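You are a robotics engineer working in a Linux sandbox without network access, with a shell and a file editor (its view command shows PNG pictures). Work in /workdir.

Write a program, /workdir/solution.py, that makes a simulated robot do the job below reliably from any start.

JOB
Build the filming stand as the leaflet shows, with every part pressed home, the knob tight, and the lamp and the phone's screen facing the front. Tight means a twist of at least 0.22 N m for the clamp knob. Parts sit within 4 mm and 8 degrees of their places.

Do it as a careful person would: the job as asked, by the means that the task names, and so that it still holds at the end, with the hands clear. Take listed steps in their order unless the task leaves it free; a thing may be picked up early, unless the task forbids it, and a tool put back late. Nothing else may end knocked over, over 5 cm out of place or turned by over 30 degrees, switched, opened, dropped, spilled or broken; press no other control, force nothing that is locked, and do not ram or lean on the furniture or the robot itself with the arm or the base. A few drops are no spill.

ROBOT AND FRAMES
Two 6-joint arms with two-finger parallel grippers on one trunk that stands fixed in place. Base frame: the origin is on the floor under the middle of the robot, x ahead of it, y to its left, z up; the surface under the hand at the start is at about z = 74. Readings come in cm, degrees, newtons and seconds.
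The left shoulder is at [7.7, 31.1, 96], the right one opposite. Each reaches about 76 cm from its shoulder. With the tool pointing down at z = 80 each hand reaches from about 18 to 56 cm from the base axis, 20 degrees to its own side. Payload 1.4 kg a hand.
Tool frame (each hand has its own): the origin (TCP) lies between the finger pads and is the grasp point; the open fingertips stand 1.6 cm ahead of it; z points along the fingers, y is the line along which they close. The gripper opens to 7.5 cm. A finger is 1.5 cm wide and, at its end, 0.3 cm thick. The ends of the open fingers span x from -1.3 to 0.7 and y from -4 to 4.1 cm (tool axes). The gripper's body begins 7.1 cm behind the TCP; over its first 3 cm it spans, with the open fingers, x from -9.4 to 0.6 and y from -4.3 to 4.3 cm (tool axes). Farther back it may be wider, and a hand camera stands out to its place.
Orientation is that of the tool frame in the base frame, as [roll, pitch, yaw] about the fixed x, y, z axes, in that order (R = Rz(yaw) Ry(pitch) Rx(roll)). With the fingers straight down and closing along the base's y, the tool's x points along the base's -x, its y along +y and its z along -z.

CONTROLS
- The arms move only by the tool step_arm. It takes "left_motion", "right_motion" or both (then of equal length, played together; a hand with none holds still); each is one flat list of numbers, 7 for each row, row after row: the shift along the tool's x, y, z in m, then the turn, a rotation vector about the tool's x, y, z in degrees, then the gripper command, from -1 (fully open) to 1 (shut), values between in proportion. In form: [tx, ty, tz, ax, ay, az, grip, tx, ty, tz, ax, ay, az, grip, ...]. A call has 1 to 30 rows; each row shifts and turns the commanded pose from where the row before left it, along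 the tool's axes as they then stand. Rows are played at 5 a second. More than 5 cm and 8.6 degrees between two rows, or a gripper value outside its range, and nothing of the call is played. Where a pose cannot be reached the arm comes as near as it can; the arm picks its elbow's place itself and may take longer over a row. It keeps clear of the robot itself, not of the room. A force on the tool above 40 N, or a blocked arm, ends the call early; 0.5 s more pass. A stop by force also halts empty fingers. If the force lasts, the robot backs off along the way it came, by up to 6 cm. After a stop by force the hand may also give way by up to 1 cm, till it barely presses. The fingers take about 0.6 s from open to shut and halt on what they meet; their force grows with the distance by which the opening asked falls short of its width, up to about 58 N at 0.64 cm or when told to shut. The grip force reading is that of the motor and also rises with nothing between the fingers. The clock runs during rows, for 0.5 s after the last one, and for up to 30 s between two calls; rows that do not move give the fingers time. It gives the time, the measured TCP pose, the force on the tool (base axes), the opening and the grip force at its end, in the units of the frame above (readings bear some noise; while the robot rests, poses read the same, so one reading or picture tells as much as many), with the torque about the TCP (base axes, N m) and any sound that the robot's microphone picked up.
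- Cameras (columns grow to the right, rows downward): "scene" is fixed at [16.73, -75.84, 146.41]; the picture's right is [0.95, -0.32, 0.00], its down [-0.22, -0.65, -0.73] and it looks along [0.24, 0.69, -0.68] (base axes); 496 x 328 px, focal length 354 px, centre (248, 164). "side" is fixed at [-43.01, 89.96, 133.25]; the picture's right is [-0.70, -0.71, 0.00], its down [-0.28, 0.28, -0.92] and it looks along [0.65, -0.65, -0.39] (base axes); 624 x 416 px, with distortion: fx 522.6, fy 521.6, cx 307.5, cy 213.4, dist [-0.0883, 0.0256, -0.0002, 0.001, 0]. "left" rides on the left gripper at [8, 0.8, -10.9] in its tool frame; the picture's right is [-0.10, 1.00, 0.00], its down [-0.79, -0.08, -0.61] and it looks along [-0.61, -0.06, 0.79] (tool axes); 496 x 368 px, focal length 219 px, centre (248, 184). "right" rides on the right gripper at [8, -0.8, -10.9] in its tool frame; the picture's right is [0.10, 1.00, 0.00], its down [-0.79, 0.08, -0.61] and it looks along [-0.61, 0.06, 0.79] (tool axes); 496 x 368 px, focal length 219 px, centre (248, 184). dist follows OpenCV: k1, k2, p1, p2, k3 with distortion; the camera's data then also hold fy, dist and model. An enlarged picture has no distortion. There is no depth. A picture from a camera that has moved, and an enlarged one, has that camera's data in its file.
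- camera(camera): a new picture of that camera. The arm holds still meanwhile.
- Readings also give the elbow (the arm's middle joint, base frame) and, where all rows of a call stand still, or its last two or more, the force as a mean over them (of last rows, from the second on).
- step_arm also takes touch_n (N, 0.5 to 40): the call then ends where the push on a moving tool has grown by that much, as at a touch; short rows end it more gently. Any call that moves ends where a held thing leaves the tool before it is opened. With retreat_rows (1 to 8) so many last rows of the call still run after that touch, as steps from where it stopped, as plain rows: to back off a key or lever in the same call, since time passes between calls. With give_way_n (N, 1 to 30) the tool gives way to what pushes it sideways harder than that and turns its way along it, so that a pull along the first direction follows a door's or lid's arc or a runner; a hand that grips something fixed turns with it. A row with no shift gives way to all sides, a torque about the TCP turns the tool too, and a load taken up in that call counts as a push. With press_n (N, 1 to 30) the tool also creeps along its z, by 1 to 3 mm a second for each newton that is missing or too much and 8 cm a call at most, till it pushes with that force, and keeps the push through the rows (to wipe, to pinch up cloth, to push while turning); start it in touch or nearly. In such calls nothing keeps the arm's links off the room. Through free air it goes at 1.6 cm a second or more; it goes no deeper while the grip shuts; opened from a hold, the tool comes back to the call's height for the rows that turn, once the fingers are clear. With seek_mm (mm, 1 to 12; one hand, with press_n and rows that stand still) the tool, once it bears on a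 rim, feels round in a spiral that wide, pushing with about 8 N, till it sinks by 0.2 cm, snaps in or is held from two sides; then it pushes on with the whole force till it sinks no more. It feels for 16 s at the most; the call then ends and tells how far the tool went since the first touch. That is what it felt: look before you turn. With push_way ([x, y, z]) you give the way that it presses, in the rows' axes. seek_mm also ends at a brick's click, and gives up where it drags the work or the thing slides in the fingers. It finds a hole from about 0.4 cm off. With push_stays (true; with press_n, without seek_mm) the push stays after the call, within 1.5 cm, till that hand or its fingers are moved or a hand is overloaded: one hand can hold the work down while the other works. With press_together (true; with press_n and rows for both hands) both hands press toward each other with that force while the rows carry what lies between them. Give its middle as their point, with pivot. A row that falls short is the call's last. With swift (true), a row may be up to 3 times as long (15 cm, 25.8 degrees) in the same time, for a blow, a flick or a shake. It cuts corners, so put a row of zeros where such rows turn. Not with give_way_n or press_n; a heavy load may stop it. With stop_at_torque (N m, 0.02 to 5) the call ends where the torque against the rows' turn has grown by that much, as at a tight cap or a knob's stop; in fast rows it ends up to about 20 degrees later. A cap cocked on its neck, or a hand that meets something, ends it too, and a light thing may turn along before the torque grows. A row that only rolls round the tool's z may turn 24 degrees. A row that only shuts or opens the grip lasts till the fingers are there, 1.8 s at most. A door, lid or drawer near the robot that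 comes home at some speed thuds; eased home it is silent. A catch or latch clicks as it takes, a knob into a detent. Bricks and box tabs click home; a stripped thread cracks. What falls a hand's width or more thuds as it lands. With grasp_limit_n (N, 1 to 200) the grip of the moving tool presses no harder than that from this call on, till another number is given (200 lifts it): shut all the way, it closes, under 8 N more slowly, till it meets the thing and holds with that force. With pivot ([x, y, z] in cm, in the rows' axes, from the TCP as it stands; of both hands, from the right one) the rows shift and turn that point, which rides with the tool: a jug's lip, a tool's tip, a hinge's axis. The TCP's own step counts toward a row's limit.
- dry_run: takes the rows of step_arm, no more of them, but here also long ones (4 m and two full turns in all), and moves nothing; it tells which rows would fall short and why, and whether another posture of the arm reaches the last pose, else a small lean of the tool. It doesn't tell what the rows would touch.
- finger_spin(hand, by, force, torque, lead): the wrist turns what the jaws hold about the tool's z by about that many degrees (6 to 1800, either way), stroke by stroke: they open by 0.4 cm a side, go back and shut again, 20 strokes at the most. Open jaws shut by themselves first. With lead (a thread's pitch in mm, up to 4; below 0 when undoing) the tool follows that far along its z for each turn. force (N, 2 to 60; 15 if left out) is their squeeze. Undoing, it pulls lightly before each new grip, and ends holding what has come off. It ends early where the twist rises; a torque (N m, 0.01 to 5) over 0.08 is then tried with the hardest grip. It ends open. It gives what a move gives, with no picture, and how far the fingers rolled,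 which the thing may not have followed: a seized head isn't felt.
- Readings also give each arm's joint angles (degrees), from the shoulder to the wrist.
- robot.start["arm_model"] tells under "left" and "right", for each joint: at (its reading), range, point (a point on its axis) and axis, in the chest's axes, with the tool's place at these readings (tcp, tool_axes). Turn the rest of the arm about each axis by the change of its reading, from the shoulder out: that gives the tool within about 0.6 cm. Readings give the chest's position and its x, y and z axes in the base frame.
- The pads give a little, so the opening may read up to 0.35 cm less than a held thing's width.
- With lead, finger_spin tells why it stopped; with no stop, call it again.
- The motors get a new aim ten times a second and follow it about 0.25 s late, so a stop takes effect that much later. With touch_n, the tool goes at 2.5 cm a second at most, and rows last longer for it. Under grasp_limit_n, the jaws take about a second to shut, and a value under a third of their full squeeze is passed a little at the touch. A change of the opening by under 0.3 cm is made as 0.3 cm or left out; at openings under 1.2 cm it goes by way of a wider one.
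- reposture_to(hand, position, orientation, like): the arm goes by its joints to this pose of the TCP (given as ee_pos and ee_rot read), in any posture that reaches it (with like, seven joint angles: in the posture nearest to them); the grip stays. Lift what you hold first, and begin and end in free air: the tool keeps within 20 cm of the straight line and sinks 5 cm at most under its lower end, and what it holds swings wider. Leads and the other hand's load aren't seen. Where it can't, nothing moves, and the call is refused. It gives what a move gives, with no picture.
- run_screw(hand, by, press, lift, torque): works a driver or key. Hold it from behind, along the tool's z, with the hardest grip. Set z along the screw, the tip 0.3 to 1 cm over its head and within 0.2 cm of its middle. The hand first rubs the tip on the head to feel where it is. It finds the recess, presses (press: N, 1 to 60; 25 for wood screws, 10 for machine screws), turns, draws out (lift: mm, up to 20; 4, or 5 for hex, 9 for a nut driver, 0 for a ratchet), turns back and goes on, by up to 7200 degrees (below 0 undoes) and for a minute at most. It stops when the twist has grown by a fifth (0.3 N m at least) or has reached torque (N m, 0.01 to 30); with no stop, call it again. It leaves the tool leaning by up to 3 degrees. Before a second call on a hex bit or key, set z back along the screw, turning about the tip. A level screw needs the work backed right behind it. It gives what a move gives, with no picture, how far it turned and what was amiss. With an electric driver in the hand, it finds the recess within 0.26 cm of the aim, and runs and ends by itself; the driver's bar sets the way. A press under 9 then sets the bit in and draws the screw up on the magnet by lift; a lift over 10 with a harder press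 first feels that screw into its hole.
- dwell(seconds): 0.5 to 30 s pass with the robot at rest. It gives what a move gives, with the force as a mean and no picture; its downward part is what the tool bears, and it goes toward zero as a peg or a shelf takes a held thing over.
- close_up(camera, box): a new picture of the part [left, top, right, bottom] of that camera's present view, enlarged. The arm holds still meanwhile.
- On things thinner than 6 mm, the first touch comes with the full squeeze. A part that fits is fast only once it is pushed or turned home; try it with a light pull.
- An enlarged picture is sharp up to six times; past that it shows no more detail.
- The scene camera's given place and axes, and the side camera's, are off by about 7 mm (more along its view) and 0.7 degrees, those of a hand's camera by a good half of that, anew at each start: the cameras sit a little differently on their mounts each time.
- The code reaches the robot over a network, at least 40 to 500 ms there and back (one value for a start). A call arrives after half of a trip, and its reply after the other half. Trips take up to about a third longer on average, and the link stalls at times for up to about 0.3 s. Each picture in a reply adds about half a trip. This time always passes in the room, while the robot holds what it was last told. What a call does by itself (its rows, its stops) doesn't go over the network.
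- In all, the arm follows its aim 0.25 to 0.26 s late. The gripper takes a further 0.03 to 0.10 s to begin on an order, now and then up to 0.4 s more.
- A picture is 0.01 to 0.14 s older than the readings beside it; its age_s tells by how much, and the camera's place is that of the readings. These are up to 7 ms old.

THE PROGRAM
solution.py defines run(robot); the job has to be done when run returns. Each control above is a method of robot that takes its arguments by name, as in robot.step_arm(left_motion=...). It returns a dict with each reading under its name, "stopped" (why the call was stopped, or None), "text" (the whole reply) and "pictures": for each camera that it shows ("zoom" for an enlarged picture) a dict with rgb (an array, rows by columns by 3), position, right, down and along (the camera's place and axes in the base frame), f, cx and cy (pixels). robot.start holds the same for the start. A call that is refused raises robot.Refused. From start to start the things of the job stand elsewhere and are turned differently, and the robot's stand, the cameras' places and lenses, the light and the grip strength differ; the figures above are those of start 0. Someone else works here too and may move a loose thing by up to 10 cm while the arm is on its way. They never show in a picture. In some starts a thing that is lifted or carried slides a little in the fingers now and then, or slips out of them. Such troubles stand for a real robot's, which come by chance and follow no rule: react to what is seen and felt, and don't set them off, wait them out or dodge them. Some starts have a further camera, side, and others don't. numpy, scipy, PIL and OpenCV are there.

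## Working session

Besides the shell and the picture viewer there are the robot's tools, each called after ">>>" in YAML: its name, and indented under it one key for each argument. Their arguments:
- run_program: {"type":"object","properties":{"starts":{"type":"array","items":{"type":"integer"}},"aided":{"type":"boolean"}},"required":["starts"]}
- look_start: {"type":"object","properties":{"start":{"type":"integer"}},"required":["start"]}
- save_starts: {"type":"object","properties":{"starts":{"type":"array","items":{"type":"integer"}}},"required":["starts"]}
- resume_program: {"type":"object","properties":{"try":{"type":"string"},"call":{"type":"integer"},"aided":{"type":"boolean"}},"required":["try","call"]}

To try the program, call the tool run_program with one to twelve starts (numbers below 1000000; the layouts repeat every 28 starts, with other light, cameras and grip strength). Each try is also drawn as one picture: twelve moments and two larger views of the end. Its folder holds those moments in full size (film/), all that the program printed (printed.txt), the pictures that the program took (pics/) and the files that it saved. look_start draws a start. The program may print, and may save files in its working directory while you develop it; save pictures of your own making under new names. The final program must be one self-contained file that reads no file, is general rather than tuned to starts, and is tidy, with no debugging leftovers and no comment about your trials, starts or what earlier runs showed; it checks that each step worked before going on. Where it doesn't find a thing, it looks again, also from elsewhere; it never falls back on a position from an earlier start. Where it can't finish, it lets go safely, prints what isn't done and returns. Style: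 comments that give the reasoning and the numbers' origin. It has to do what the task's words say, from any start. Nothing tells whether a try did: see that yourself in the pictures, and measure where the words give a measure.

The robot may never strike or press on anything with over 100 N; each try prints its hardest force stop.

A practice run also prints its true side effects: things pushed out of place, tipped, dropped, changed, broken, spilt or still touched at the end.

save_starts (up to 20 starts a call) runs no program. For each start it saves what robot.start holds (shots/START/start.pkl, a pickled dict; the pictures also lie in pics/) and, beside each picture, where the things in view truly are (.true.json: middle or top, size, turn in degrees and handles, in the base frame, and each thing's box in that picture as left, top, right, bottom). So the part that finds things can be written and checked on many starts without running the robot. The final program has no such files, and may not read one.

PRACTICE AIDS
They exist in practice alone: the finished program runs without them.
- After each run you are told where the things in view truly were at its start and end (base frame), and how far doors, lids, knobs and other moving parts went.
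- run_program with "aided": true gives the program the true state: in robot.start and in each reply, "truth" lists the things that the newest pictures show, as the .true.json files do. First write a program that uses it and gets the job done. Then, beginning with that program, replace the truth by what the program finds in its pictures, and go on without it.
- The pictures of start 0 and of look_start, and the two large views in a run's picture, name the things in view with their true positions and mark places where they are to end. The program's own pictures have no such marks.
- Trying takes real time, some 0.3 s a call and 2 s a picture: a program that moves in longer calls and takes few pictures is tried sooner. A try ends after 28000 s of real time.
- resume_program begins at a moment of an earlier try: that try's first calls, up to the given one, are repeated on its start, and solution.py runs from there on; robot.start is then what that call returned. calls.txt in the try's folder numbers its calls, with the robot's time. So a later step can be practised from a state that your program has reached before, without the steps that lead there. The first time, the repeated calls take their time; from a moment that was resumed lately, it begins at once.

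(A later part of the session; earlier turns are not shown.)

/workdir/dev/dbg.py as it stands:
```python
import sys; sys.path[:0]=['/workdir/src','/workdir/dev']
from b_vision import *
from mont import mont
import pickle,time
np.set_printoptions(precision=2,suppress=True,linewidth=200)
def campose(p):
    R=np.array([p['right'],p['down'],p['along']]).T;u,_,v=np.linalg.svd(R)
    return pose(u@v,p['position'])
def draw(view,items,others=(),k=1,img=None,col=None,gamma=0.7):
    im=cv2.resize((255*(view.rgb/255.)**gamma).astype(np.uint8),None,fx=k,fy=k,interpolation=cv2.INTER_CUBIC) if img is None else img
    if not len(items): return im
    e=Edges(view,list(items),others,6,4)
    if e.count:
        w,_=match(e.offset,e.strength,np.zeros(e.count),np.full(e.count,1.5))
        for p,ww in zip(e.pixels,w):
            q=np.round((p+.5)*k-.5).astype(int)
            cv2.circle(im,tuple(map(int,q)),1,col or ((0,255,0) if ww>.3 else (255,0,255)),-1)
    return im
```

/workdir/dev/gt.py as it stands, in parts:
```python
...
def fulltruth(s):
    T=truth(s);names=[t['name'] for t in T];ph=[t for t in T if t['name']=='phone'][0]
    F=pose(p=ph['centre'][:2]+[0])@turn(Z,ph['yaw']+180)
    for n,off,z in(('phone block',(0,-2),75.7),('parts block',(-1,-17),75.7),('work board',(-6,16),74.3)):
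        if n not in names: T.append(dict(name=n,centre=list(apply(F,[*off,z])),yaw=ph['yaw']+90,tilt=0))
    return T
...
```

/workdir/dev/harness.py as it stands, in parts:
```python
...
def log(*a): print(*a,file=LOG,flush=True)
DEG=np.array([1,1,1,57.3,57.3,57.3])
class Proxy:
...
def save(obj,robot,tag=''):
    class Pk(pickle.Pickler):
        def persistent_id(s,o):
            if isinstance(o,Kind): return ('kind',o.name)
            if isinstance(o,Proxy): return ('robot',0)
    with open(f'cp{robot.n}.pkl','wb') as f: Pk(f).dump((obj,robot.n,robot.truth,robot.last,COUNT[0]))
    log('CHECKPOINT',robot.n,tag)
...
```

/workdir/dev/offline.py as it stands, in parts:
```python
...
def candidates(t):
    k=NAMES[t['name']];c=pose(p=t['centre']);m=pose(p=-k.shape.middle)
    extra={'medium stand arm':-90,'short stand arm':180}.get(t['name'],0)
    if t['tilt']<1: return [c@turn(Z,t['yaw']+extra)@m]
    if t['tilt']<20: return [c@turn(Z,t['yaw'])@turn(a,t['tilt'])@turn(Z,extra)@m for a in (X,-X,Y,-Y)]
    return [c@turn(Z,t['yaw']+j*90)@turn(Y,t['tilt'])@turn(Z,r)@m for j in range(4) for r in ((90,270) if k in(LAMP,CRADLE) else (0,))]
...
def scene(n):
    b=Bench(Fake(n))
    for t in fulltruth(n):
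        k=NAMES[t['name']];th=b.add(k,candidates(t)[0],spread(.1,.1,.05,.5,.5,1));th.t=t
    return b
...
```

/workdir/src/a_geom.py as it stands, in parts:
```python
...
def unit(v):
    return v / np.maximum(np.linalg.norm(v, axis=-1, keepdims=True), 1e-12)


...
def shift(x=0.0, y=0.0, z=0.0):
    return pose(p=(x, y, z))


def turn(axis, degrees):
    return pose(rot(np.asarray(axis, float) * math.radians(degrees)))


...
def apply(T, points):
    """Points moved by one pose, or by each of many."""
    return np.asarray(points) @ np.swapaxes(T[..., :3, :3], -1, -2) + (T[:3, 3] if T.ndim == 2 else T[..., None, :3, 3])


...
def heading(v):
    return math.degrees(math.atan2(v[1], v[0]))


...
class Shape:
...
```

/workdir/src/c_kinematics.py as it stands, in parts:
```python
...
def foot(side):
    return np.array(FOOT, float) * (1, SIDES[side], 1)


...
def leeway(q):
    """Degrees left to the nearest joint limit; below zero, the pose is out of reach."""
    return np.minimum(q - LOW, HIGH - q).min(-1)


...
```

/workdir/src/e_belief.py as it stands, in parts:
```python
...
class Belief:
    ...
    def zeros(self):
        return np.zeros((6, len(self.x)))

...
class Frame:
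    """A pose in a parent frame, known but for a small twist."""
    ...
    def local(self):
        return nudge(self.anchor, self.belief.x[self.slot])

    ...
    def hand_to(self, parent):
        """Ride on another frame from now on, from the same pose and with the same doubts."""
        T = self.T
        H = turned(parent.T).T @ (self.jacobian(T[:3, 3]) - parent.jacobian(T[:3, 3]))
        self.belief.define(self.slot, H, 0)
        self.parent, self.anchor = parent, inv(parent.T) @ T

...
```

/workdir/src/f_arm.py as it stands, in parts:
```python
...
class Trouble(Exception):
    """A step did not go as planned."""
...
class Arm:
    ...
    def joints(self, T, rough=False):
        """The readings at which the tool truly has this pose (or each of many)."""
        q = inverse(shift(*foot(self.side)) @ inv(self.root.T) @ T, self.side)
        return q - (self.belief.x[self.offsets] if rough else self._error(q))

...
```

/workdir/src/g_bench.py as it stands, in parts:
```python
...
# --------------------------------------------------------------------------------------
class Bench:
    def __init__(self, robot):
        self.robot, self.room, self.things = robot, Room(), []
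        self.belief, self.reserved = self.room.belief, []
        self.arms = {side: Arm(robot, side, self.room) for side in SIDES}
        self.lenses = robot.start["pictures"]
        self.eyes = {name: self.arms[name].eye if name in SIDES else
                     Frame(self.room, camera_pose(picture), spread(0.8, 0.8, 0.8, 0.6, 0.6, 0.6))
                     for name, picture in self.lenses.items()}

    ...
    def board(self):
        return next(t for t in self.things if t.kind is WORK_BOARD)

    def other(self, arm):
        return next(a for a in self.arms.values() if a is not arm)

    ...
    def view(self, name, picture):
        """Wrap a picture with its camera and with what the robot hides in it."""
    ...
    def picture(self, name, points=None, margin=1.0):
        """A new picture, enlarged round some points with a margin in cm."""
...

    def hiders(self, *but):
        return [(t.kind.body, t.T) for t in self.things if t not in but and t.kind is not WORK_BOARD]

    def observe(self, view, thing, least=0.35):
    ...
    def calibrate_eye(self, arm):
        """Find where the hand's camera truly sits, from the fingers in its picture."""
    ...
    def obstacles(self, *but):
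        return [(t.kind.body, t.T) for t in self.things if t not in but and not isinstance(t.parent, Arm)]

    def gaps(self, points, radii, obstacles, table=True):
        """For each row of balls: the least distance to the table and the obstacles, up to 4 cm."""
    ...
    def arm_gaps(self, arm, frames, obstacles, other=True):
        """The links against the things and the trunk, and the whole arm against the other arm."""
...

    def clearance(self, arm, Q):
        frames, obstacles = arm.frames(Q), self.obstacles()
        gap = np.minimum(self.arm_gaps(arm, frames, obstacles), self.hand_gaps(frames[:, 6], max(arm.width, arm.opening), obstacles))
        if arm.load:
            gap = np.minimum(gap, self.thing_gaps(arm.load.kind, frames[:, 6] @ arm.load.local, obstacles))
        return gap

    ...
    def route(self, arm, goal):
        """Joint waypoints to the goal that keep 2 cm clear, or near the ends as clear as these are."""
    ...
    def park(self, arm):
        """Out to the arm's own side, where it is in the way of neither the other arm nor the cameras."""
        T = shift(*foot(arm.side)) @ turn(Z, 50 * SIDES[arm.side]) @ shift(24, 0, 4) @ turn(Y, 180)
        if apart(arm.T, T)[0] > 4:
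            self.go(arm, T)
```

View /workdir/v/a.png

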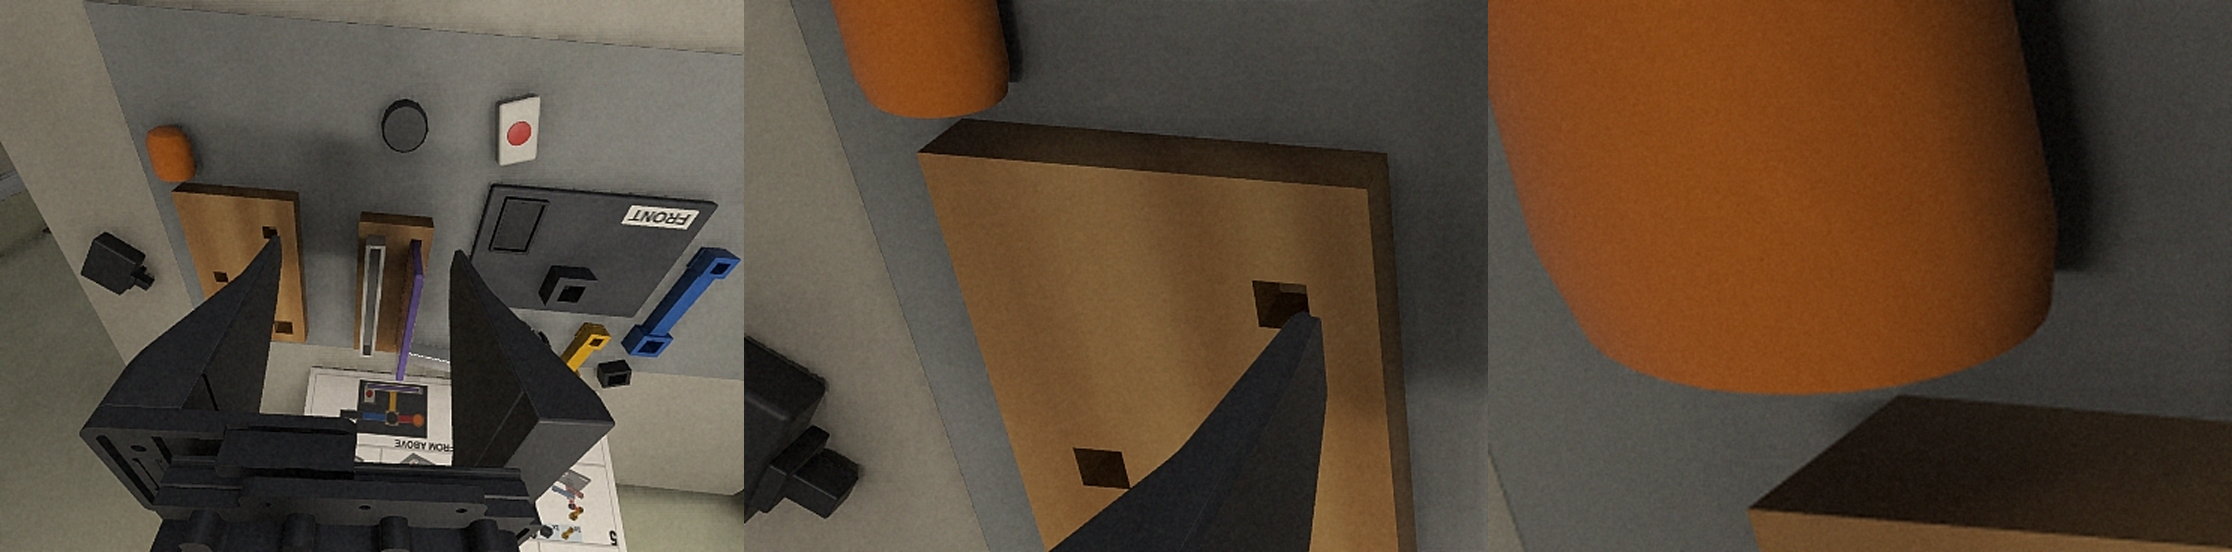

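```bash
cd /workdir; rm -f dev/loc.pkl dev/loc8.pkl dev/loc8b.pkl dev/trunk.pkl dev/t[0-9]*.py; ./py - <<'E'
import re
s=open('src/g_bench.py').read()
s=s.replace('''    def hiders(self, *but):
        return [(t.kind.body, t.T) for t in self.things if t not in but and t.kind is not WORK_BOARD]
''','''    def keep(self, view):
        """Pin a view's camera to the room, so that the view stays of use after the arm has moved on."""
        view.eye = Frame(view.eye, np.eye(4), np.zeros((6, 6)))
        view.eye.hand_to(self.room)
        return view

    def hiders(self, *but):
        return [(t.kind.body, t.T) for t in self.things if t not in but and t.kind is not WORK_BOARD]
''')
s+='''
    def go_look(self, point, distance, arms=None, avoid=()):
        """Bring a hand's camera over a point, with a clear sight that is unlike those from the eyes to avoid."""
        options = []
        for arm in arms or self.arms.values():
            # The fingers fill the lower half of the picture, so the point goes into the upper half.
            sight = apply(arm.eye.local, distance * unit(Z - 0.38 * Y))
            tools = shift(*point) @ turn(Z, heading(point - foot(arm.side))) @ ATTITUDES @ shift(*-sight)
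            Q, rays = arm.joints(tools, True), unit(apply(tools, arm.eye.local[None, :3, 3])[:, 0] - point)
            cost = 10 * (1 - rays[:, 2]) + 5 / np.maximum(leeway(Q), 1) + np.abs(Q - arm.q).max(1) / 100
            for eye in avoid:
                cost += 6 * np.clip((rays @ unit(eye - point) - 0.85) / 0.15, 0, 1)
            good = np.flatnonzero(leeway(Q) > 3)
            options += [(cost[i], arm, tools[i], Q[i], rays[i]) for i in good[np.argsort(cost[good])[:40]]]
        for _, arm, T, q, ray in sorted(options, key=lambda option: option[0]):
            line = point + np.outer(np.arange(5, distance - 5), ray)
            if self.clearance(arm, q[None], False)[0] > 2.5 and self.gaps(line[None], np.zeros(len(line)), self.hiders())[0] > 0.7:
                self.park(self.other(arm))
                self.go(arm, T)
                return arm
        raise Trouble("no place to look from")
'''
s=s.replace('''    def clearance(self, arm, Q):
        frames, obstacles = arm.frames(Q), self.obstacles()
        gap = np.minimum(self.arm_gaps(arm, frames, obstacles), self''','''    def clearance(self, arm, Q, other=True):
        frames, obstacles = arm.frames(Q), self.obstacles()
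        gap = np.minimum(self.arm_gaps(arm, frames, obstacles, other),
                         self''')
s=s.replace('''class Bench:
''','''ATTITUDES = np.array([turn(Y, -outward) @ turn(X, sideways) @ turn(Z, yaw) @ turn(Y, 180) for outward in range(-30, 61, 10)
                      for sideways in range(-40, 41, 20) for yaw in range(-90, 91, 30)])


class Bench:
''')
s=s.replace("self.belief, self.reserved = self.room.belief, []","self.belief, self.reserved, self.unseen = self.room.belief, [], []")
s=s.replace("if t not in but and not isinstance(t.parent, Arm)]","if t not in but and not isinstance(t.parent, Arm)] + self.unseen")
open('src/g_bench.py','w').write(s)
E
cat > solution.py <<'E'
import sys; sys.path[:0]=['/workdir/src','/workdir/dev']
from exp import *
def run(robot):
  try:
    n=int(os.getcwd().split('start')[-1]);robot=Proxy(robot);b=Bench(robot)
    for a in b.arms.values():
        f=b.calibrate_eye(a);log('eye',a.side,round(f.support,2),b.belief.x[a.eye.slot]*DEG)
    for a in b.arms.values(): b.park(a)
    views=[b.picture('scene')]
    t=[t for t in fulltruth(n%28) if t['name']=='work board'][0];B=candidates(t)[0]
    for x in (-36,0,36):
        for y in (-11,14):
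            views.append(b.picture('scene',apply(B,[(x+i*18,y+j*12.5,z) for i in(-1,1) for j in(-1,1) for z in(0,4)]),1))
    b.unseen=[(Shape(box(120,70,0,17,'black',(0,10))+box(120,20,0,27,'black',(0,38)),None),B)]
    for x,y in ((-33,-11),(-33,11),(-11,11),(-11,-11),(11,-11),(11,11),(35,11),(35,-11)):
        p=apply(B,[x,y,1.5])
        try: arm=b.go_look(p,35)
        except Trouble as e: log(e,p);continue
        v=b.keep(b.picture(arm.side,p[None],15));views.append(v);log(p,arm.side,arm.q,arm.T[:3,3],unit(v.camera[:3,3]-p),v.f,robot.last['t'])
    for a in b.arms.values(): b.park(a)
    for v in views: v._smooth={}
    save((b,views),robot,'survey')
  except Exception: log(traceback.format_exc())
E
./py - <<'E'
from offline import *
for n in (4,7,20):
    b=scene(n);B=b.board.T;b.things=[]
    b.unseen=[(Shape(box(120,70,0,17,'black',(0,10))+box(120,20,0,27,'black',(0,38)),None),B)]
    def go(arm,T,speed=1):
        Q=b.route(arm,arm.joints(T));arm.q=Q[-1]
    b.go=go
    for x,y in ((-33,-11),(-33,11),(-11,11),(-11,-11),(11,-11),(11,11),(35,11),(35,-11)):
        p=apply(B,[x,y,1.5]);t0=time.time()
        try: arm=b.go_look(p,35)
        except Trouble as e: print(e,p);continue
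        print(p,arm.side,arm.q,arm.T[:3,3],unit(arm.eye.T[:3,3]-p),round(time.time()-t0,2))
E
```

```text
[42.4 39.5 75.5] left [-11.49  17.81  91.64  70.38 -22.45  62.08] [40.46 33.09 97.09] [-0.13 -0.09  0.99] 0.01
[64.4 39.5 75.5] left [ 9.61 44.8  45.89 68.51  0.13  0.35] [54.79 38.25 95.92] [-0.6  -0.07  0.8 ] 0.02
[64.4 17.5 75.5] left [-11.71  47.13  41.73  70.33   0.13   0.34] [54.99 19.83 95.92] [-0.58  0.15  0.8 ] 0.01
[42.4 17.5 75.5] left [-44.46  19.46  89.41  70.7  -22.45  62.73] [37.24 13.24 97.09] [-0.15 -0.    0.99] 0.01
[42.4 -4.5 75.5] left [-46.46  35.59  58.42  75.32  -0.61  87.06] [41.24 -0.49 97.71] [0.1  0.31 0.95] 0.01
no place to look from [64.4 -4.5 75.5]
[ 64.4 -28.5  75.5] right [ 1.24 41.65 51.57 66.   -0.08 -0.22] [ 54.63 -28.94  95.84] [-0.6  -0.04  0.8 ] 0.02
[ 42.4 -28.5  75.5] right [ 29.26  15.25  95.06  69.87  22.44 -61.23] [ 38.56 -23.06  97.07] [-0.15  0.05  0.99] 0.01
no place to look from [23.3  35.88 75.5 ]
no place to look from [45.29 36.64 75.5 ]
no place to look from [46.05 14.66 75.5 ]
no place to look from [24.07 13.89 75.5 ]
no place to look from [24.84 -8.1  75.5 ]
no place to look from [46.82 -7.33 75.5 ]
no place to look from [ 47.66 -31.31  75.5 ]
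no place to look from [ 25.67 -32.08  75.5 ]
[35.33 16.7  75.5 ] left [  6.52   7.12 105.02  69.76  22.34 -56.9 ] [34.03 23.46 97.05] [-0.16  0.13  0.98] 0.01
[57.32 17.09 75.5 ] left [-11.4   43.36  45.42  80.52   0.56 -87.33] [52.83 15.93 97.64] [-0.26 -0.24  0.94] 0.01
[57.71 -4.91 75.5 ] right [25.51 39.02 55.98 64.23 -0.13 -0.35] [49.17 -9.38 95.87] [-0.53 -0.29  0.8 ] 0.03
[35.71 -5.29 75.5 ] right [ 65.16  19.79  89.13  70.61  22.45 -62.83] [29.37 -3.13 97.01] [-0.15 -0.05  0.99] 0.01
[ 36.09 -27.29  75.5 ] right [ 37.77   4.72 107.81  70.09  22.26 -55.05] [ 32.11 -21.91  97.01] [-0.15  0.04  0.99] 0.01
[ 58.09 -26.91  75.5 ] right [  6.8   20.61  85.81  52.89   1.25 -86.82] [ 50.83 -29.42  96.68] [-0.28 -0.31  0.91] 0.01
[ 58.51 -50.9   75.5 ] right [-22.09  36.11  60.8   62.33  -0.13  -0.36] [ 49.45 -47.62  95.87] [-0.57  0.2   0.8 ] 0.02
[ 36.51 -51.29  75.5 ] right [ -8.47  17.07  92.8   70.1   22.44 -61.74] [ 36.92 -44.6   97.01] [-0.09  0.13  0.99] 0.01
```

```bash
cd /workdir; ./py - <<'E'
s=open('src/g_bench.py').read()
s=s.replace('''            options += [(cost[i], arm, tools[i], Q[i], rays[i]) for i in good[np.argsort(cost[good])[:40]]]
        for _, arm, T, q, ray in sorted(options, key=lambda option: option[0]):
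            line = point + np.outer(np.arange(5, distance - 5), ray)
            if self.clearance(arm, q[None], False)[0] > 2.5 and self.gaps(line[None], np.zeros(len(line)), self.hiders())[0] > 0.7:
''','''            options += [(cost[i], arm, tools[i], rays[i]) for i in good[self.clearance(arm, Q[good], False) > 2]]
        for _, arm, T, ray in sorted(options, key=lambda option: option[0]):
            line = point + np.outer(np.arange(5, distance - 5), ray)
            if self.gaps(line[None], np.zeros(len(line)), self.hiders())[0] > 0.7:
''')
open('src/g_bench.py','w').write(s)
E
sed -i "s/box(120,70,0,17,'black',(0,10))/box(120,44,0,16.7,'black',(0,8))/" solution.py
./py - <<'E'
from offline import *
for n in range(28):
    b=scene(n);B=b.board.T;b.things=[]
    b.unseen=[(Shape(box(120,44,0,16.7,'black',(0,8))+box(120,20,0,27,'black',(0,38)),None),B)]
    def go(arm,T,speed=1):
        Q=b.route(arm,arm.joints(T));arm.q=Q[-1]
    b.go=go;o=[]
    for x,y in ((-33,-11),(-33,11),(-11,11),(-11,-11),(11,-11),(11,11),(35,11),(35,-11)):
        p=apply(B,[x,y,1.5]);t0=time.time()
        try: arm=b.go_look(p,35)
        except Trouble as e: o.append(str(e)+str(p));continue
        o.append(arm.side[0]+'%.2f'%unit(arm.eye.T[:3,3]-p)[2])
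    print(n,*o)
E
```

```text
0 l0.96 l0.99 l0.95 l0.99 l0.99 l0.95 r0.99 r0.99
1 l0.99 l0.95 l0.95 l0.99 l0.95 r0.91 r0.95 r0.99
2 l0.99 l0.95 l0.95 l0.99 l0.99 l0.91 r0.95 r0.99
3 l0.98 l0.93 l0.89 l0.98 r0.98 r0.89 r0.89 r0.98
4 l0.99 l0.91 l0.91 l0.99 l0.95 no place to look from[64.4 -4.5 75.5] r0.95 r0.99
5 l0.98 l0.93 l0.93 l0.98 r0.98 r0.89 r0.94 r1.00
6 l0.98 l0.89 l0.89 l0.98 l0.98 r0.91 r0.95 r0.99
7 l0.96 l0.99 l0.99 l1.00 l0.95 l0.95 r0.99 r1.00
8 l0.99 l0.95 l0.95 l0.99 l0.99 l0.91 r0.95 r0.99
9 l0.99 l0.95 l0.95 l0.99 l0.95 r0.91 r0.95 r0.99
10 l0.98 l0.93 l0.93 l0.98 r0.98 r0.89 r0.94 r1.00
11 l0.96 l0.98 l0.93 l0.98 r0.98 r0.98 r0.98 r1.00
12 l0.99 l0.95 l0.95 l0.99 l0.99 l0.91 r0.95 r0.99
13 l0.96 l0.99 l0.95 l0.99 r0.98 r0.93 r0.98 r1.00
14 l0.96 l0.95 l0.95 l0.99 l0.95 r0.93 r0.93 r0.98
15 l0.98 l0.93 l0.93 l0.98 r0.98 r0.89 r0.94 r1.00
16 l0.99 l0.95 l0.95 l0.99 l0.99 l0.91 r0.95 r0.99
17 l0.98 l0.89 l0.89 l0.98 l0.98 r0.91 r0.95 r0.99
18 l0.99 l0.95 l0.95 l0.99 l0.95 r0.95 r0.95 r0.99
19 l0.96 l0.98 l0.98 l0.98 r0.98 r0.98 r0.98 r1.00
20 l0.98 l0.93 r0.95 r0.99 r0.99 r0.95 r0.95 r0.99
21 l0.98 l0.89 l0.89 l0.98 r0.98 r0.89 r0.89 r0.98
22 l0.98 l0.93 l0.89 l0.98 r0.98 r0.94 r0.94 r0.98
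23 l0.99 l0.95 l0.95 l0.99 l0.99 l0.91 r0.95 r0.99
24 l0.98 l0.93 l0.93 l0.98 r0.98 r0.89 r0.94 r1.00
25 l0.98 l0.93 l0.89 l0.98 r0.98 r0.89 r0.94 r1.00
26 l0.98 l0.89 l0.89 l0.98 r0.98 r0.89 r0.93 r0.98
27 l0.98 l0.93 l0.89 l0.98 r0.98 r0.93 r0.93 r0.98
```

>>> run_program:
  starts: [28,29,30,31,32,33,34,35,36,37,38,39]
  aided: true

```text
start 28: the program ran to its end; ended at 43 s after 31 calls; force stops 0; side effects: none; picture: runs/019_start28/film.png
truly, at the start (base frame, cm): stand base middle [41.2, 4.0, 76.3], turned -88.0 degrees; spacer sleeve middle [30.7, 17.4, 75.5], turned 132.0 degrees; short stand arm middle [42.8, 33.6, 75.6], turned 75.0 degrees; spacer sleeve middle [57.9, 17.8, 75.5], turned -154.0 degrees; long stand arm middle [45.7, 17.7, 75.6], turned -178.0 degrees; spacer sleeve middle [31.3, 44.3, 75.5], turned -21.0 degrees; medium stand arm middle [55.6, 11.2, 75.6], turned -93.0 degrees; phone middle [47.9, -11.8, 78.6], turned -178.0 degrees; shutter remote middle [30.1, -5.9, 75.4], turned 109.0 degrees; square column middle [58.4, -4.4, 75.9], turned -95.0 degrees; clamp knob middle [30.8, -14.8, 75.6], turned 2.0 degrees; microphone middle [52.9, 4.8, 75.7], turned -126.0 degrees; foam windscreen middle [35.0, -34.1, 76.1], turned -1.0 degrees; video lamp middle [49.8, -44.1, 75.1], turned -35.0 degrees; phone cradle middle [48.1, -15.5, 77.1], turned 2.0 degrees; phone block middle [48.0, -13.8, 75.7], turned -88.0 degrees
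truly, at the end (base frame, cm): stand base middle [41.2, 4.0, 76.3], turned -88.0 degrees; spacer sleeve middle [30.7, 17.4, 75.5], turned 132.0 degrees; short stand arm middle [42.8, 33.6, 75.6], turned 75.0 degrees; spacer sleeve middle [57.9, 17.8, 75.5], turned -154.0 degrees; long stand arm middle [45.7, 17.7, 75.6], turned -178.0 degrees; spacer sleeve middle [31.3, 44.3, 75.5], turned -21.0 degrees; medium stand arm middle [55.6, 11.2, 75.6], turned -93.0 degrees; phone middle [47.9, -11.8, 78.6], turned -178.0 degrees; shutter remote middle [30.1, -5.9, 75.4], turned 109.0 degrees; square column middle [58.4, -4.4, 75.9], turned -95.0 degrees; clamp knob middle [30.8, -14.8, 75.6], turned 2.0 degrees; microphone middle [52.9, 4.8, 75.7], turned -126.0 degrees; foam windscreen middle [35.0, -34.1, 76.1], turned -1.0 degrees; video lamp middle [49.8, -44.1, 75.1], turned -35.0 degrees; phone cradle middle [48.1, -15.5, 77.1], turned 2.0 degrees; parts block middle [47.6, -28.8, 75.7], turned -88.0 degrees

start 29: the program ran to its end; ended at 44 s after 31 calls; force stops 0; side effects: none; picture: runs/019_start29/film.png
truly, at the start (base frame, cm): stand base middle [52.9, 4.0, 76.3], turned 3.0 degrees; spacer sleeve middle [36.5, 40.2, 75.5], turned -28.0 degrees; short stand arm middle [60.3, 24.4, 75.6], turned -119.0 degrees; spacer sleeve middle [50.6, 39.2, 75.5], turned -26.0 degrees; long stand arm middle [64.6, 34.5, 75.6], turned -179.0 degrees; spacer sleeve middle [41.8, 31.2, 75.5], turned -63.0 degrees; medium stand arm middle [46.9, 18.9, 75.6], turned 75.0 degrees; phone middle [56.7, -14.9, 78.6], turned -179.0 degrees; shutter remote middle [35.2, -1.4, 75.4], turned 137.0 degrees; square column middle [40.9, -36.8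, 75.9], turned -64.0 degrees; clamp knob middle [39.7, -16.1, 75.6], turned 1.0 degrees; microphone middle [48.8, -40.0, 75.7], turned -167.0 degrees; foam windscreen middle [32.5, 4.6, 76.0], turned -140.0 degrees; video lamp middle [56.8, -41.6, 75.5], turned 20.0 degrees; phone cradle middle [49.6, -9.0, 75.5], turned 14.0 degrees; parts block middle [55.8, -31.9, 75.7], turned -89.0 degrees
truly, at the end (base frame, cm): stand base middle [52.9, 4.0, 76.3], turned 3.0 degrees; spacer sleeve middle [36.5, 40.2, 75.5], turned -28.0 degrees; short stand arm middle [60.3, 24.4, 75.6], turned -119.0 degrees; spacer sleeve middle [50.6, 39.2, 75.5], turned -26.0 degrees; long stand arm middle [64.6, 34.5, 75.6], turned -179.0 degrees; spacer sleeve middle [41.8, 31.2, 75.5], turned -63.0 degrees; medium stand arm middle [46.9, 18.9, 75.6], turned 75.0 degrees; phone middle [56.7, -14.9, 78.6], turned -179.0 degrees; shutter remote middle [35.2, -1.4, 75.4], turned 137.0 degrees; square column middle [40.9, -36.8, 75.9], turned -64.0 degrees; clamp knob middle [39.7, -16.1, 75.6], turned 1.0 degrees; microphone middle [48.8, -40.0, 75.7], turned -167.0 degrees; foam windscreen middle [32.5, 4.6, 76.0], turned -140.0 degrees; video lamp middle [56.8, -41.6, 75.5], turned 20.0 degrees; phone cradle middle [49.6, -9.0, 75.5], turned 14.0 degrees; parts block middle [55.8, -31.9, 75.7], turned -89.0 degrees

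start 30: the program ran to its end; ended at 54 s after 32 calls; force stops 0; side effects: none; picture: runs/019_start30/film.png
truly, at the start (base frame, cm): stand base middle [55.2, 7.8, 76.3], turned 165.0 degrees; spacer sleeve middle [35.2, 42.8, 75.5], turned -93.0 degrees; short stand arm middle [35.3, 22.6, 75.6], turned -21.0 degrees; spacer sleeve middle [60.7, 21.2, 75.5], turned 2.0 degrees; long stand arm middle [47.4, 36.6, 75.6], turned -152.0 degrees; spacer sleeve middle [58.0, 33.8, 75.5], turned -178.0 degrees; medium stand arm middle [44.6, 48.4, 75.6], turned -80.0 degrees; phone middle [52.1, -6.1, 78.6], turned 179.0 degrees; shutter remote middle [35.3, -18.5, 75.4], turned 5.0 degrees; square column middle [58.9, -15.5, 75.9], turned -3.0 degrees; clamp knob middle [38.0, -8.2, 75.6], turned 92.0 degrees; microphone middle [32.3, 2.9, 75.7], turned -76.0 degrees; foam windscreen middle [28.8, -25.0, 76.1], turned -106.0 degrees; video lamp middle [53.5, -32.6, 75.5], turned 178.0 degrees; phone cradle middle [52.0, -9.9, 77.1], turned -1.0 degrees; work board middle [46.3, 10.0, 74.3], turned -91.0 degrees
truly, at the end (base frame, cm): stand base middle [55.2, 7.8, 76.3], turned 165.0 degrees; spacer sleeve middle [35.2, 42.8, 75.5], turned -93.0 degrees; short stand arm middle [35.3, 22.6, 75.6], turned -21.0 degrees; spacer sleeve middle [60.7, 21.2, 75.5], turned 2.0 degrees; long stand arm middle [47.4, 36.6, 75.6], turned -152.0 degrees; spacer sleeve middle [58.0, 33.8, 75.5], turned -178.0 degrees; medium stand arm middle [44.6, 48.4, 75.6], turned -80.0 degrees; phone middle [52.1, -6.1, 78.6], turned 179.0 degrees; shutter remote middle [35.3, -18.5, 75.4], turned 5.0 degrees; square column middle [58.9, -15.5, 75.9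], turned -3.0 degrees; clamp knob middle [38.0, -8.2, 75.6], turned 92.0 degrees; microphone middle [32.3, 2.9, 75.7], turned -76.0 degrees; foam windscreen middle [28.8, -25.0, 76.1], turned -106.0 degrees; video lamp middle [53.5, -32.6, 75.5], turned 178.0 degrees; phone cradle middle [52.0, -9.9, 77.1], turned -1.0 degrees

start 31: the program ran to its end; ended at 58 s after 31 calls; force stops 0; side effects: none; picture: runs/019_start31/film.png
truly, at the start (base frame, cm): stand base middle [51.7, 9.6, 76.3], turned 90.0 degrees; spacer sleeve middle [41.6, 5.8, 75.5], turned 179.0 degrees; short stand arm middle [43.1, 30.6, 75.6], turned -162.0 degrees; spacer sleeve middle [49.9, 43.8, 75.5], turned 21.0 degrees; long stand arm middle [67.6, 16.5, 75.6], turned -98.0 degrees; spacer sleeve middle [64.6, 36.9, 75.5], turned -65.0 degrees; medium stand arm middle [35.9, 17.3, 75.6], turned -90.0 degrees; phone middle [56.7, -12.7, 78.6], turned -180.0 degrees; shutter remote middle [38.4, 0.3, 75.4], turned -172.0 degrees; square column middle [54.6, -5.4, 75.9], turned 167.0 degrees; clamp knob middle [38.4, -10.9, 75.6], turned -83.0 degrees; microphone middle [63.2, -5.1, 75.7], turned -32.0 degrees; foam windscreen middle [42.7, -17.7, 76.1], turned -153.0 degrees; video lamp middle [55.2, -39.9, 75.5], turned -3.0 degrees; phone cradle middle [30.6, -16.1, 74.9], turned 85.0 degrees; parts block middle [55.8, -29.7, 75.7], turned -90.0 degrees
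truly, at the end (base frame, cm): stand base middle [51.7, 9.6, 76.3], turned 90.0 degrees; spacer sleeve middle [41.6, 5.8, 75.5], turned 179.0 degrees; short stand arm middle [43.1, 30.6, 75.6], turned -162.0 degrees; spacer sleeve middle [49.9, 43.8, 75.5], turned 21.0 degrees; long stand arm middle [67.6, 16.5, 75.6], turned -98.0 degrees; spacer sleeve middle [64.6, 36.9, 75.5], turned -65.0 degrees; medium stand arm middle [35.9, 17.3, 75.6], turned -90.0 degrees; phone middle [56.7, -12.7, 78.6], turned -180.0 degrees; shutter remote middle [38.4, 0.3, 75.4], turned -172.0 degrees; square column middle [54.6, -5.4, 75.9], turned 167.0 degrees; clamp knob middle [38.4, -10.9, 75.6], turned -83.0 degrees; microphone middle [63.2, -5.1, 75.7], turned -32.0 degrees; foam windscreen middle [42.7, -17.7, 76.1], turned -153.0 degrees; video lamp middle [55.2, -39.9, 75.5], turned -3.0 degrees; phone cradle middle [30.6, -16.1, 74.9], turned 85.0 degrees

start 32: the program ran to its end; ended at 55 s after 30 calls; force stops 0; side effects: none; picture: runs/019_start32/film.png
truly, at the start (base frame, cm): stand base middle [46.5, 10.4, 76.3], turned 5.0 degrees; spacer sleeve middle [36.9, 25.5, 75.5], turned 119.0 degrees; short stand arm middle [45.6, 35.9, 75.6], turned -103.0 degrees; spacer sleeve middle [47.3, 24.0, 75.5], turned -116.0 degrees; long stand arm middle [63.6, 39.7, 75.6], turned -56.0 degrees; spacer sleeve middle [64.0, 20.6, 75.5], turned 169.0 degrees; medium stand arm middle [53.2, 36.6, 75.6], turned -174.0 degrees; phone middle [59.4, -9.5, 78.6], turned 180.0 degrees; shutter remote middle [41.0, -33.9, 75.4], turned -40.0 degrees; square column middle [57.9, -18.2, 82.4], turned -3.0 degrees; clamp knob middle [42.4, -10.4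, 75.6], turned 0.0 degrees; microphone middle [65.2, -19.1, 75.7], turned 160.0 degrees; foam windscreen middle [35.9, -25.4, 76.1], turned -141.0 degrees; video lamp middle [66.4, -39.9, 75.1], turned 2.0 degrees; phone cradle middle [59.4, -13.3, 77.1], turned 0.0 degrees; work board middle [53.5, 6.5, 74.3], turned -90.0 degrees
truly, at the end (base frame, cm): stand base middle [46.5, 10.4, 76.3], turned 5.0 degrees; spacer sleeve middle [36.9, 25.5, 75.5], turned 119.0 degrees; short stand arm middle [45.6, 35.9, 75.6], turned -103.0 degrees; spacer sleeve middle [47.3, 24.0, 75.5], turned -116.0 degrees; long stand arm middle [63.6, 39.7, 75.6], turned -56.0 degrees; spacer sleeve middle [64.0, 20.6, 75.5], turned 169.0 degrees; medium stand arm middle [53.2, 36.6, 75.6], turned -174.0 degrees; phone middle [59.4, -9.5, 78.6], turned 180.0 degrees; shutter remote middle [41.0, -33.9, 75.4], turned -40.0 degrees; square column middle [57.9, -18.2, 82.4], turned -3.0 degrees; clamp knob middle [42.4, -10.4, 75.6], turned 0.0 degrees; microphone middle [65.2, -19.1, 75.7], turned 160.0 degrees; foam windscreen middle [35.9, -25.4, 76.1], turned -141.0 degrees; video lamp middle [66.4, -39.9, 75.1], turned 2.0 degrees; phone cradle middle [59.4, -13.3, 77.1], turned 0.0 degrees

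start 33: the program ran to its end; ended at 50 s after 31 calls; force stops 0; side effects: none; picture: runs/019_start33/film.png
truly, at the start (base frame, cm): stand base middle [59.0, 1.7, 76.3], turned 95.0 degrees; spacer sleeve middle [31.7, 23.8, 75.5], turned 140.0 degrees; short stand arm middle [30.9, 13.9, 75.6], turned 101.0 degrees; spacer sleeve middle [43.8, 34.7, 75.5], turned -55.0 degrees; long stand arm middle [42.2, 4.0, 75.6], turned -88.0 degrees; spacer sleeve middle [30.7, 33.7, 75.5], turned -143.0 degrees; medium stand arm middle [49.8, 25.5, 75.6], turned -61.0 degrees; phone middle [52.0, -15.0, 78.6], turned 180.0 degrees; shutter remote middle [36.6, -9.5, 75.4], turned -121.0 degrees; square column middle [39.5, -42.8, 75.6], turned 93.0 degrees; clamp knob middle [35.0, -16.0, 75.6], turned 0.0 degrees; microphone middle [31.0, -35.6, 75.7], turned -102.0 degrees; foam windscreen middle [37.7, -31.1, 76.1], turned 163.0 degrees; video lamp middle [51.0, -35.0, 78.7], turned -90.0 degrees; phone cradle middle [58.4, -42.6, 75.0], turned 178.0 degrees; work board middle [46.0, 1.0, 74.3], turned -90.0 degrees
truly, at the end (base frame, cm): stand base middle [59.0, 1.7, 76.3], turned 95.0 degrees; spacer sleeve middle [31.7, 23.8, 75.5], turned 140.0 degrees; short stand arm middle [30.9, 13.9, 75.6], turned 101.0 degrees; spacer sleeve middle [43.8, 34.7, 75.5], turned -55.0 degrees; long stand arm middle [42.2, 4.0, 75.6], turned -88.0 degrees; spacer sleeve middle [30.7, 33.7, 75.5], turned -143.0 degrees; medium stand arm middle [49.8, 25.5, 75.6], turned -61.0 degrees; phone middle [52.0, -15.0, 78.6], turned 180.0 degrees; shutter remote middle [36.6, -9.5, 75.4], turned -121.0 degrees; square column middle [39.5, -42.8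, 75.6], turned 93.0 degrees; clamp knob middle [35.0, -16.0, 75.6], turned 0.0 degrees; microphone middle [31.0, -35.6, 75.7], turned -102.0 degrees; foam windscreen middle [37.7, -31.1, 76.1], turned 163.0 degrees; video lamp middle [51.0, -35.0, 78.7], turned -90.0 degrees; phone cradle middle [58.4, -42.6, 75.0], turned 178.0 degrees; parts block middle [51.0, -32.0, 75.7], turned -90.0 degrees

start 34: the program ran to its end; ended at 59 s after 33 calls; force stops 0; side effects: none; picture: runs/019_start34/film.png
truly, at the start (base frame, cm): stand base middle [57.1, 3.6, 76.3], turned -13.0 degrees; spacer sleeve middle [52.2, 21.5, 75.5], turned 87.0 degrees; short stand arm middle [62.6, 22.3, 75.6], turned 5.0 degrees; spacer sleeve middle [34.6, 42.6, 75.5], turned -110.0 degrees; long stand arm middle [49.7, 37.0, 75.6], turned -36.0 degrees; spacer sleeve middle [50.8, 47.7, 75.5], turned 152.0 degrees; medium stand arm middle [38.2, 3.5, 75.6], turned -164.0 degrees; phone middle [56.6, -8.7, 78.6], turned -179.0 degrees; shutter remote middle [34.7, -37.0, 74.8], turned -105.0 degrees; square column middle [44.4, -16.7, 75.9], turned 2.0 degrees; clamp knob middle [43.1, -9.7, 75.6], turned -164.0 degrees; microphone middle [38.3, -21.9, 75.7], turned -58.0 degrees; foam windscreen middle [36.1, -26.3, 76.1], turned 78.0 degrees; video lamp middle [60.3, -34.8, 75.6], turned -21.0 degrees; phone cradle middle [56.6, -12.5, 77.1], turned 1.0 degrees; phone block middle [56.6, -10.7, 75.7], turned -89.0 degrees
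truly, at the end (base frame, cm): stand base middle [57.1, 3.6, 76.3], turned -13.0 degrees; spacer sleeve middle [52.2, 21.5, 75.5], turned 87.0 degrees; short stand arm middle [62.6, 22.3, 75.6], turned 5.0 degrees; spacer sleeve middle [34.6, 42.6, 75.5], turned -110.0 degrees; long stand arm middle [49.7, 37.0, 75.6], turned -36.0 degrees; spacer sleeve middle [50.8, 47.7, 75.5], turned 152.0 degrees; medium stand arm middle [38.2, 3.5, 75.6], turned -164.0 degrees; phone middle [56.6, -8.7, 78.6], turned -179.0 degrees; shutter remote middle [34.7, -37.0, 74.8], turned -105.0 degrees; square column middle [44.4, -16.7, 75.9], turned 2.0 degrees; clamp knob middle [43.1, -9.7, 75.6], turned -164.0 degrees; microphone middle [38.3, -21.9, 75.7], turned -58.0 degrees; foam windscreen middle [36.1, -26.3, 76.1], turned 78.0 degrees; video lamp middle [60.3, -34.8, 75.6], turned -21.0 degrees; phone cradle middle [56.6, -12.5, 77.1], turned 1.0 degrees

start 35: the program ran to its end; ended at 44 s after 31 calls; force stops 0; side effects: none; picture: runs/019_start35/film.png
truly, at the start (base frame, cm): stand base middle [35.5, 3.3, 76.3], turned -88.0 degrees; spacer sleeve middle [31.8, 41.6, 75.5], turned 15.0 degrees; short stand arm middle [54.9, 30.7, 75.4], turned 179.0 degrees; spacer sleeve middle [22.4, 3.0, 75.5], turned 106.0 degrees; long stand arm middle [42.9, 26.0, 75.6], turned -119.0 degrees; spacer sleeve middle [20.2, 40.6, 75.5], turned 51.0 degrees; medium stand arm middle [23.7, 12.1, 75.6], turned 14.0 degrees; phone middle [42.0, -12.5, 78.6], turned -178.0 degrees; shutter remote middle [20.1, -30.5, 75.4], turned -45.0 degrees; square column middle [50.2, -3.6, 75.9], turned -73.0 degrees; clamp knob middle [28.9, -13.2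, 75.6], turned -134.0 degrees; microphone middle [50.1, -36.4, 75.7], turned 175.0 degrees; foam windscreen middle [32.8, -47.6, 75.5], turned 96.0 degrees; video lamp middle [43.9, -40.4, 75.4], turned 179.0 degrees; phone cradle middle [19.7, -8.8, 75.5], turned 79.0 degrees; parts block middle [41.6, -29.6, 75.7], turned -88.0 degrees
truly, at the end (base frame, cm): stand base middle [35.5, 3.3, 76.3], turned -88.0 degrees; spacer sleeve middle [31.8, 41.6, 75.5], turned 15.0 degrees; short stand arm middle [54.9, 30.7, 75.4], turned 179.0 degrees; spacer sleeve middle [22.4, 3.0, 75.5], turned 106.0 degrees; long stand arm middle [42.9, 26.0, 75.6], turned -119.0 degrees; spacer sleeve middle [20.2, 40.6, 75.5], turned 51.0 degrees; medium stand arm middle [23.7, 12.1, 75.6], turned 14.0 degrees; phone middle [42.0, -12.5, 78.6], turned -178.0 degrees; shutter remote middle [20.1, -30.5, 75.4], turned -45.0 degrees; square column middle [50.2, -3.6, 75.9], turned -73.0 degrees; clamp knob middle [28.9, -13.2, 75.6], turned -134.0 degrees; microphone middle [50.1, -36.4, 75.7], turned 175.0 degrees; foam windscreen middle [32.8, -47.6, 75.5], turned 96.0 degrees; video lamp middle [43.9, -40.4, 75.4], turned 179.0 degrees; phone cradle middle [19.7, -8.8, 75.5], turned 79.0 degrees; parts block middle [41.6, -29.6, 75.7], turned -88.0 degrees

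start 36: the program ran to its end; ended at 56 s after 31 calls; force stops 0; side effects: none; picture: runs/019_start36/film.png
truly, at the start (base frame, cm): stand base middle [44.6, 5.6, 76.3], turned -91.0 degrees; spacer sleeve middle [40.6, 39.4, 75.5], turned -56.0 degrees; short stand arm middle [61.5, 29.2, 75.6], turned 88.0 degrees; spacer sleeve middle [31.3, 4.0, 75.5], turned -174.0 degrees; long stand arm middle [54.1, 38.6, 75.6], turned 96.0 degrees; spacer sleeve middle [35.2, 25.6, 75.5], turned 66.0 degrees; medium stand arm middle [56.0, 9.4, 75.6], turned -7.0 degrees; phone middle [50.4, -10.5, 78.6], turned 179.0 degrees; shutter remote middle [34.1, -33.2, 75.4], turned -113.0 degrees; square column middle [26.8, -29.9, 75.9], turned 99.0 degrees; clamp knob middle [31.5, -7.6, 75.6], turned 118.0 degrees; microphone middle [63.4, -2.7, 75.2], turned 42.0 degrees; foam windscreen middle [66.0, -24.7, 75.5], turned 75.0 degrees; video lamp middle [49.2, -30.5, 78.7], turned -91.0 degrees; phone cradle middle [50.4, -14.3, 77.1], turned -1.0 degrees; parts block middle [49.2, -27.5, 75.7], turned -91.0 degrees
truly, at the end (base frame, cm): stand base middle [44.6, 5.6, 76.3], turned -91.0 degrees; spacer sleeve middle [40.6, 39.4, 75.5], turned -56.0 degrees; short stand arm middle [61.5, 29.2, 75.6], turned 88.0 degrees; spacer sleeve middle [31.3, 4.0, 75.5], turned -174.0 degrees; long stand arm middle [54.1, 38.6, 75.6], turned 96.0 degrees; spacer sleeve middle [35.2, 25.6, 75.5], turned 66.0 degrees; medium stand arm middle [56.0, 9.4, 75.6], turned -7.0 degrees; phone middle [50.4, -10.5, 78.6], turned 179.0 degrees; shutter remote middle [34.1, -33.2, 75.4], turned -113.0 degrees; square column middle [26.8, -29.9, 75.9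], turned 99.0 degrees; clamp knob middle [31.5, -7.6, 75.6], turned 118.0 degrees; microphone middle [63.4, -2.7, 75.2], turned 42.0 degrees; foam windscreen middle [66.0, -24.7, 75.5], turned 75.0 degrees; video lamp middle [49.2, -30.5, 78.7], turned -91.0 degrees; phone cradle middle [50.4, -14.3, 77.1], turned -1.0 degrees; parts block middle [49.2, -27.5, 75.7], turned -91.0 degrees

start 37: the program ran to its end; ended at 46 s after 31 calls; force stops 0; side effects: none; picture: runs/019_start37/film.png
truly, at the start (base frame, cm): stand base middle [47.2, 1.1, 76.3], turned 21.0 degrees; spacer sleeve middle [36.0, 42.6, 75.5], turned 150.0 degrees; short stand arm middle [63.8, 8.6, 75.6], turned 84.0 degrees; spacer sleeve middle [37.5, 32.3, 75.5], turned 175.0 degrees; long stand arm middle [45.6, 22.4, 75.6], turned 145.0 degrees; spacer sleeve middle [66.5, 34.3, 75.5], turned -83.0 degrees; medium stand arm middle [49.6, 35.3, 75.6], turned 172.0 degrees; phone middle [56.8, -15.0, 78.6], turned 179.0 degrees; shutter remote middle [37.9, -27.1, 75.4], turned -18.0 degrees; square column middle [51.4, -42.4, 75.6], turned -33.0 degrees; clamp knob middle [39.8, -15.8, 75.6], turned -1.0 degrees; microphone middle [64.0, -1.1, 75.7], turned 139.0 degrees; foam windscreen middle [47.8, -45.0, 75.5], turned -40.0 degrees; video lamp middle [55.6, -35.0, 78.7], turned -91.0 degrees; phone cradle middle [69.0, -18.0, 75.3], turned 92.0 degrees; work board middle [51.0, 1.1, 74.3], turned -91.0 degrees
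truly, at the end (base frame, cm): stand base middle [47.2, 1.1, 76.3], turned 21.0 degrees; spacer sleeve middle [36.0, 42.6, 75.5], turned 150.0 degrees; short stand arm middle [63.8, 8.6, 75.6], turned 84.0 degrees; spacer sleeve middle [37.5, 32.3, 75.5], turned 175.0 degrees; long stand arm middle [45.6, 22.4, 75.6], turned 145.0 degrees; spacer sleeve middle [66.5, 34.3, 75.5], turned -83.0 degrees; medium stand arm middle [49.6, 35.3, 75.6], turned 172.0 degrees; phone middle [56.8, -15.0, 78.6], turned 179.0 degrees; shutter remote middle [37.9, -27.1, 75.4], turned -18.0 degrees; square column middle [51.4, -42.4, 75.6], turned -33.0 degrees; clamp knob middle [39.8, -15.8, 75.6], turned -1.0 degrees; microphone middle [64.0, -1.1, 75.7], turned 139.0 degrees; foam windscreen middle [47.8, -45.0, 75.5], turned -40.0 degrees; video lamp middle [55.6, -35.0, 78.7], turned -91.0 degrees; phone cradle middle [69.0, -18.0, 75.3], turned 92.0 degrees

start 38: the program ran to its end; ended at 58 s after 31 calls; force stops 0; side effects: none; picture: runs/019_start38/film.png
truly, at the start (base frame, cm): stand base middle [46.0, 1.0, 76.3], turned -90.0 degrees; spacer sleeve middle [52.0, 25.3, 75.5], turned -140.0 degrees; short stand arm middle [61.3, 9.4, 75.6], turned -80.0 degrees; spacer sleeve middle [48.6, 19.1, 75.5], turned 23.0 degrees; long stand arm middle [47.1, 38.8, 75.6], turned 43.0 degrees; spacer sleeve middle [29.3, 33.6, 75.5], turned 82.0 degrees; medium stand arm middle [30.8, 10.0, 75.6], turned -157.0 degrees; phone middle [52.0, -15.0, 78.6], turned 180.0 degrees; shutter remote middle [33.9, -35.1, 75.4], turned -66.0 degrees; square column middle [64.8, -14.9, 75.6], turned -85.0 degrees; clamp knob middle [34.3, -14.8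, 75.6], turned -72.0 degrees; microphone middle [27.9, -11.3, 75.4], turned 149.0 degrees; foam windscreen middle [36.8, -46.1, 75.5], turned -108.0 degrees; video lamp middle [51.0, -35.0, 78.7], turned -90.0 degrees; phone cradle middle [55.4, -41.8, 75.1], turned -2.0 degrees; work board middle [46.0, 1.0, 74.3], turned -90.0 degrees
truly, at the end (base frame, cm): stand base middle [46.0, 1.0, 76.3], turned -90.0 degrees; spacer sleeve middle [52.0, 25.3, 75.5], turned -140.0 degrees; short stand arm middle [61.3, 9.4, 75.6], turned -80.0 degrees; spacer sleeve middle [48.6, 19.1, 75.5], turned 23.0 degrees; long stand arm middle [47.1, 38.8, 75.6], turned 43.0 degrees; spacer sleeve middle [29.3, 33.6, 75.5], turned 82.0 degrees; medium stand arm middle [30.8, 10.0, 75.6], turned -157.0 degrees; phone middle [52.0, -15.0, 78.6], turned 180.0 degrees; shutter remote middle [33.9, -35.1, 75.4], turned -66.0 degrees; square column middle [64.8, -14.9, 75.6], turned -85.0 degrees; clamp knob middle [34.3, -14.8, 75.6], turned -72.0 degrees; microphone middle [27.9, -11.3, 75.4], turned 149.0 degrees; foam windscreen middle [36.8, -46.1, 75.5], turned -108.0 degrees; video lamp middle [51.0, -35.0, 78.7], turned -90.0 degrees; phone cradle middle [55.4, -41.8, 75.1], turned -2.0 degrees; parts block middle [51.0, -32.0, 75.7], turned -90.0 degrees

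start 39: the program ran to its end; ended at 44 s after 30 calls; force stops 0; side effects: none; picture: runs/019_start39/film.png
truly, at the start (base frame, cm): stand base middle [36.0, -9.0, 76.3], turned -90.0 degrees; spacer sleeve middle [52.4, -4.8, 75.5], turned 88.0 degrees; short stand arm middle [38.2, 17.7, 75.6], turned 128.0 degrees; spacer sleeve middle [41.2, 5.8, 75.5], turned 140.0 degrees; long stand arm middle [24.5, 17.0, 75.6], turned -1.0 degrees; spacer sleeve middle [52.7, 20.3, 75.5], turned -28.0 degrees; medium stand arm middle [20.6, -1.4, 75.6], turned 174.0 degrees; phone middle [42.0, -25.0, 78.6], turned 180.0 degrees; shutter remote middle [28.4, -26.3, 75.4], turned 15.0 degrees; square column middle [55.0, -42.5, 75.6], turned -123.0 degrees; clamp knob middle [22.9, -27.7, 75.6], turned 165.0 degrees; microphone middle [30.9, -50.8, 75.7], turned 8.0 degrees; foam windscreen middle [22.2, -17.6, 76.1], turned -63.0 degrees; video lamp middle [39.7, -51.4, 75.6], turned -19.0 degrees; phone cradle middle [54.7, -26.5, 75.2], turned -85.0 degrees; work board middle [36.0, -9.0, 74.3], turned -90.0 degrees
truly, at the end (base frame, cm): stand base middle [36.0, -9.0, 76.3], turned -90.0 degrees; spacer sleeve middle [52.4, -4.8, 75.5], turned 88.0 degrees; short stand arm middle [38.2, 17.7, 75.6], turned 128.0 degrees; spacer sleeve middle [41.2, 5.8, 75.5], turned 140.0 degrees; long stand arm middle [24.5, 17.0, 75.6], turned -1.0 degrees; spacer sleeve middle [52.7, 20.3, 75.5], turned -28.0 degrees; medium stand arm middle [20.6, -1.4, 75.6], turned 174.0 degrees; phone middle [42.0, -25.0, 78.6], turned 180.0 degrees; shutter remote middle [28.4, -26.3, 75.4], turned 15.0 degrees; square column middle [55.0, -42.5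, 75.6], turned -123.0 degrees; clamp knob middle [22.9, -27.7, 75.6], turned 165.0 degrees; microphone middle [30.9, -50.8, 75.7], turned 8.0 degrees; foam windscreen middle [22.2, -17.6, 76.1], turned -63.0 degrees; video lamp middle [39.7, -51.4, 75.6], turned -19.0 degrees; phone cradle middle [54.7, -26.5, 75.2], turned -85.0 degrees; parts block middle [41.0, -42.0, 75.7], turned -90.0 degrees
```

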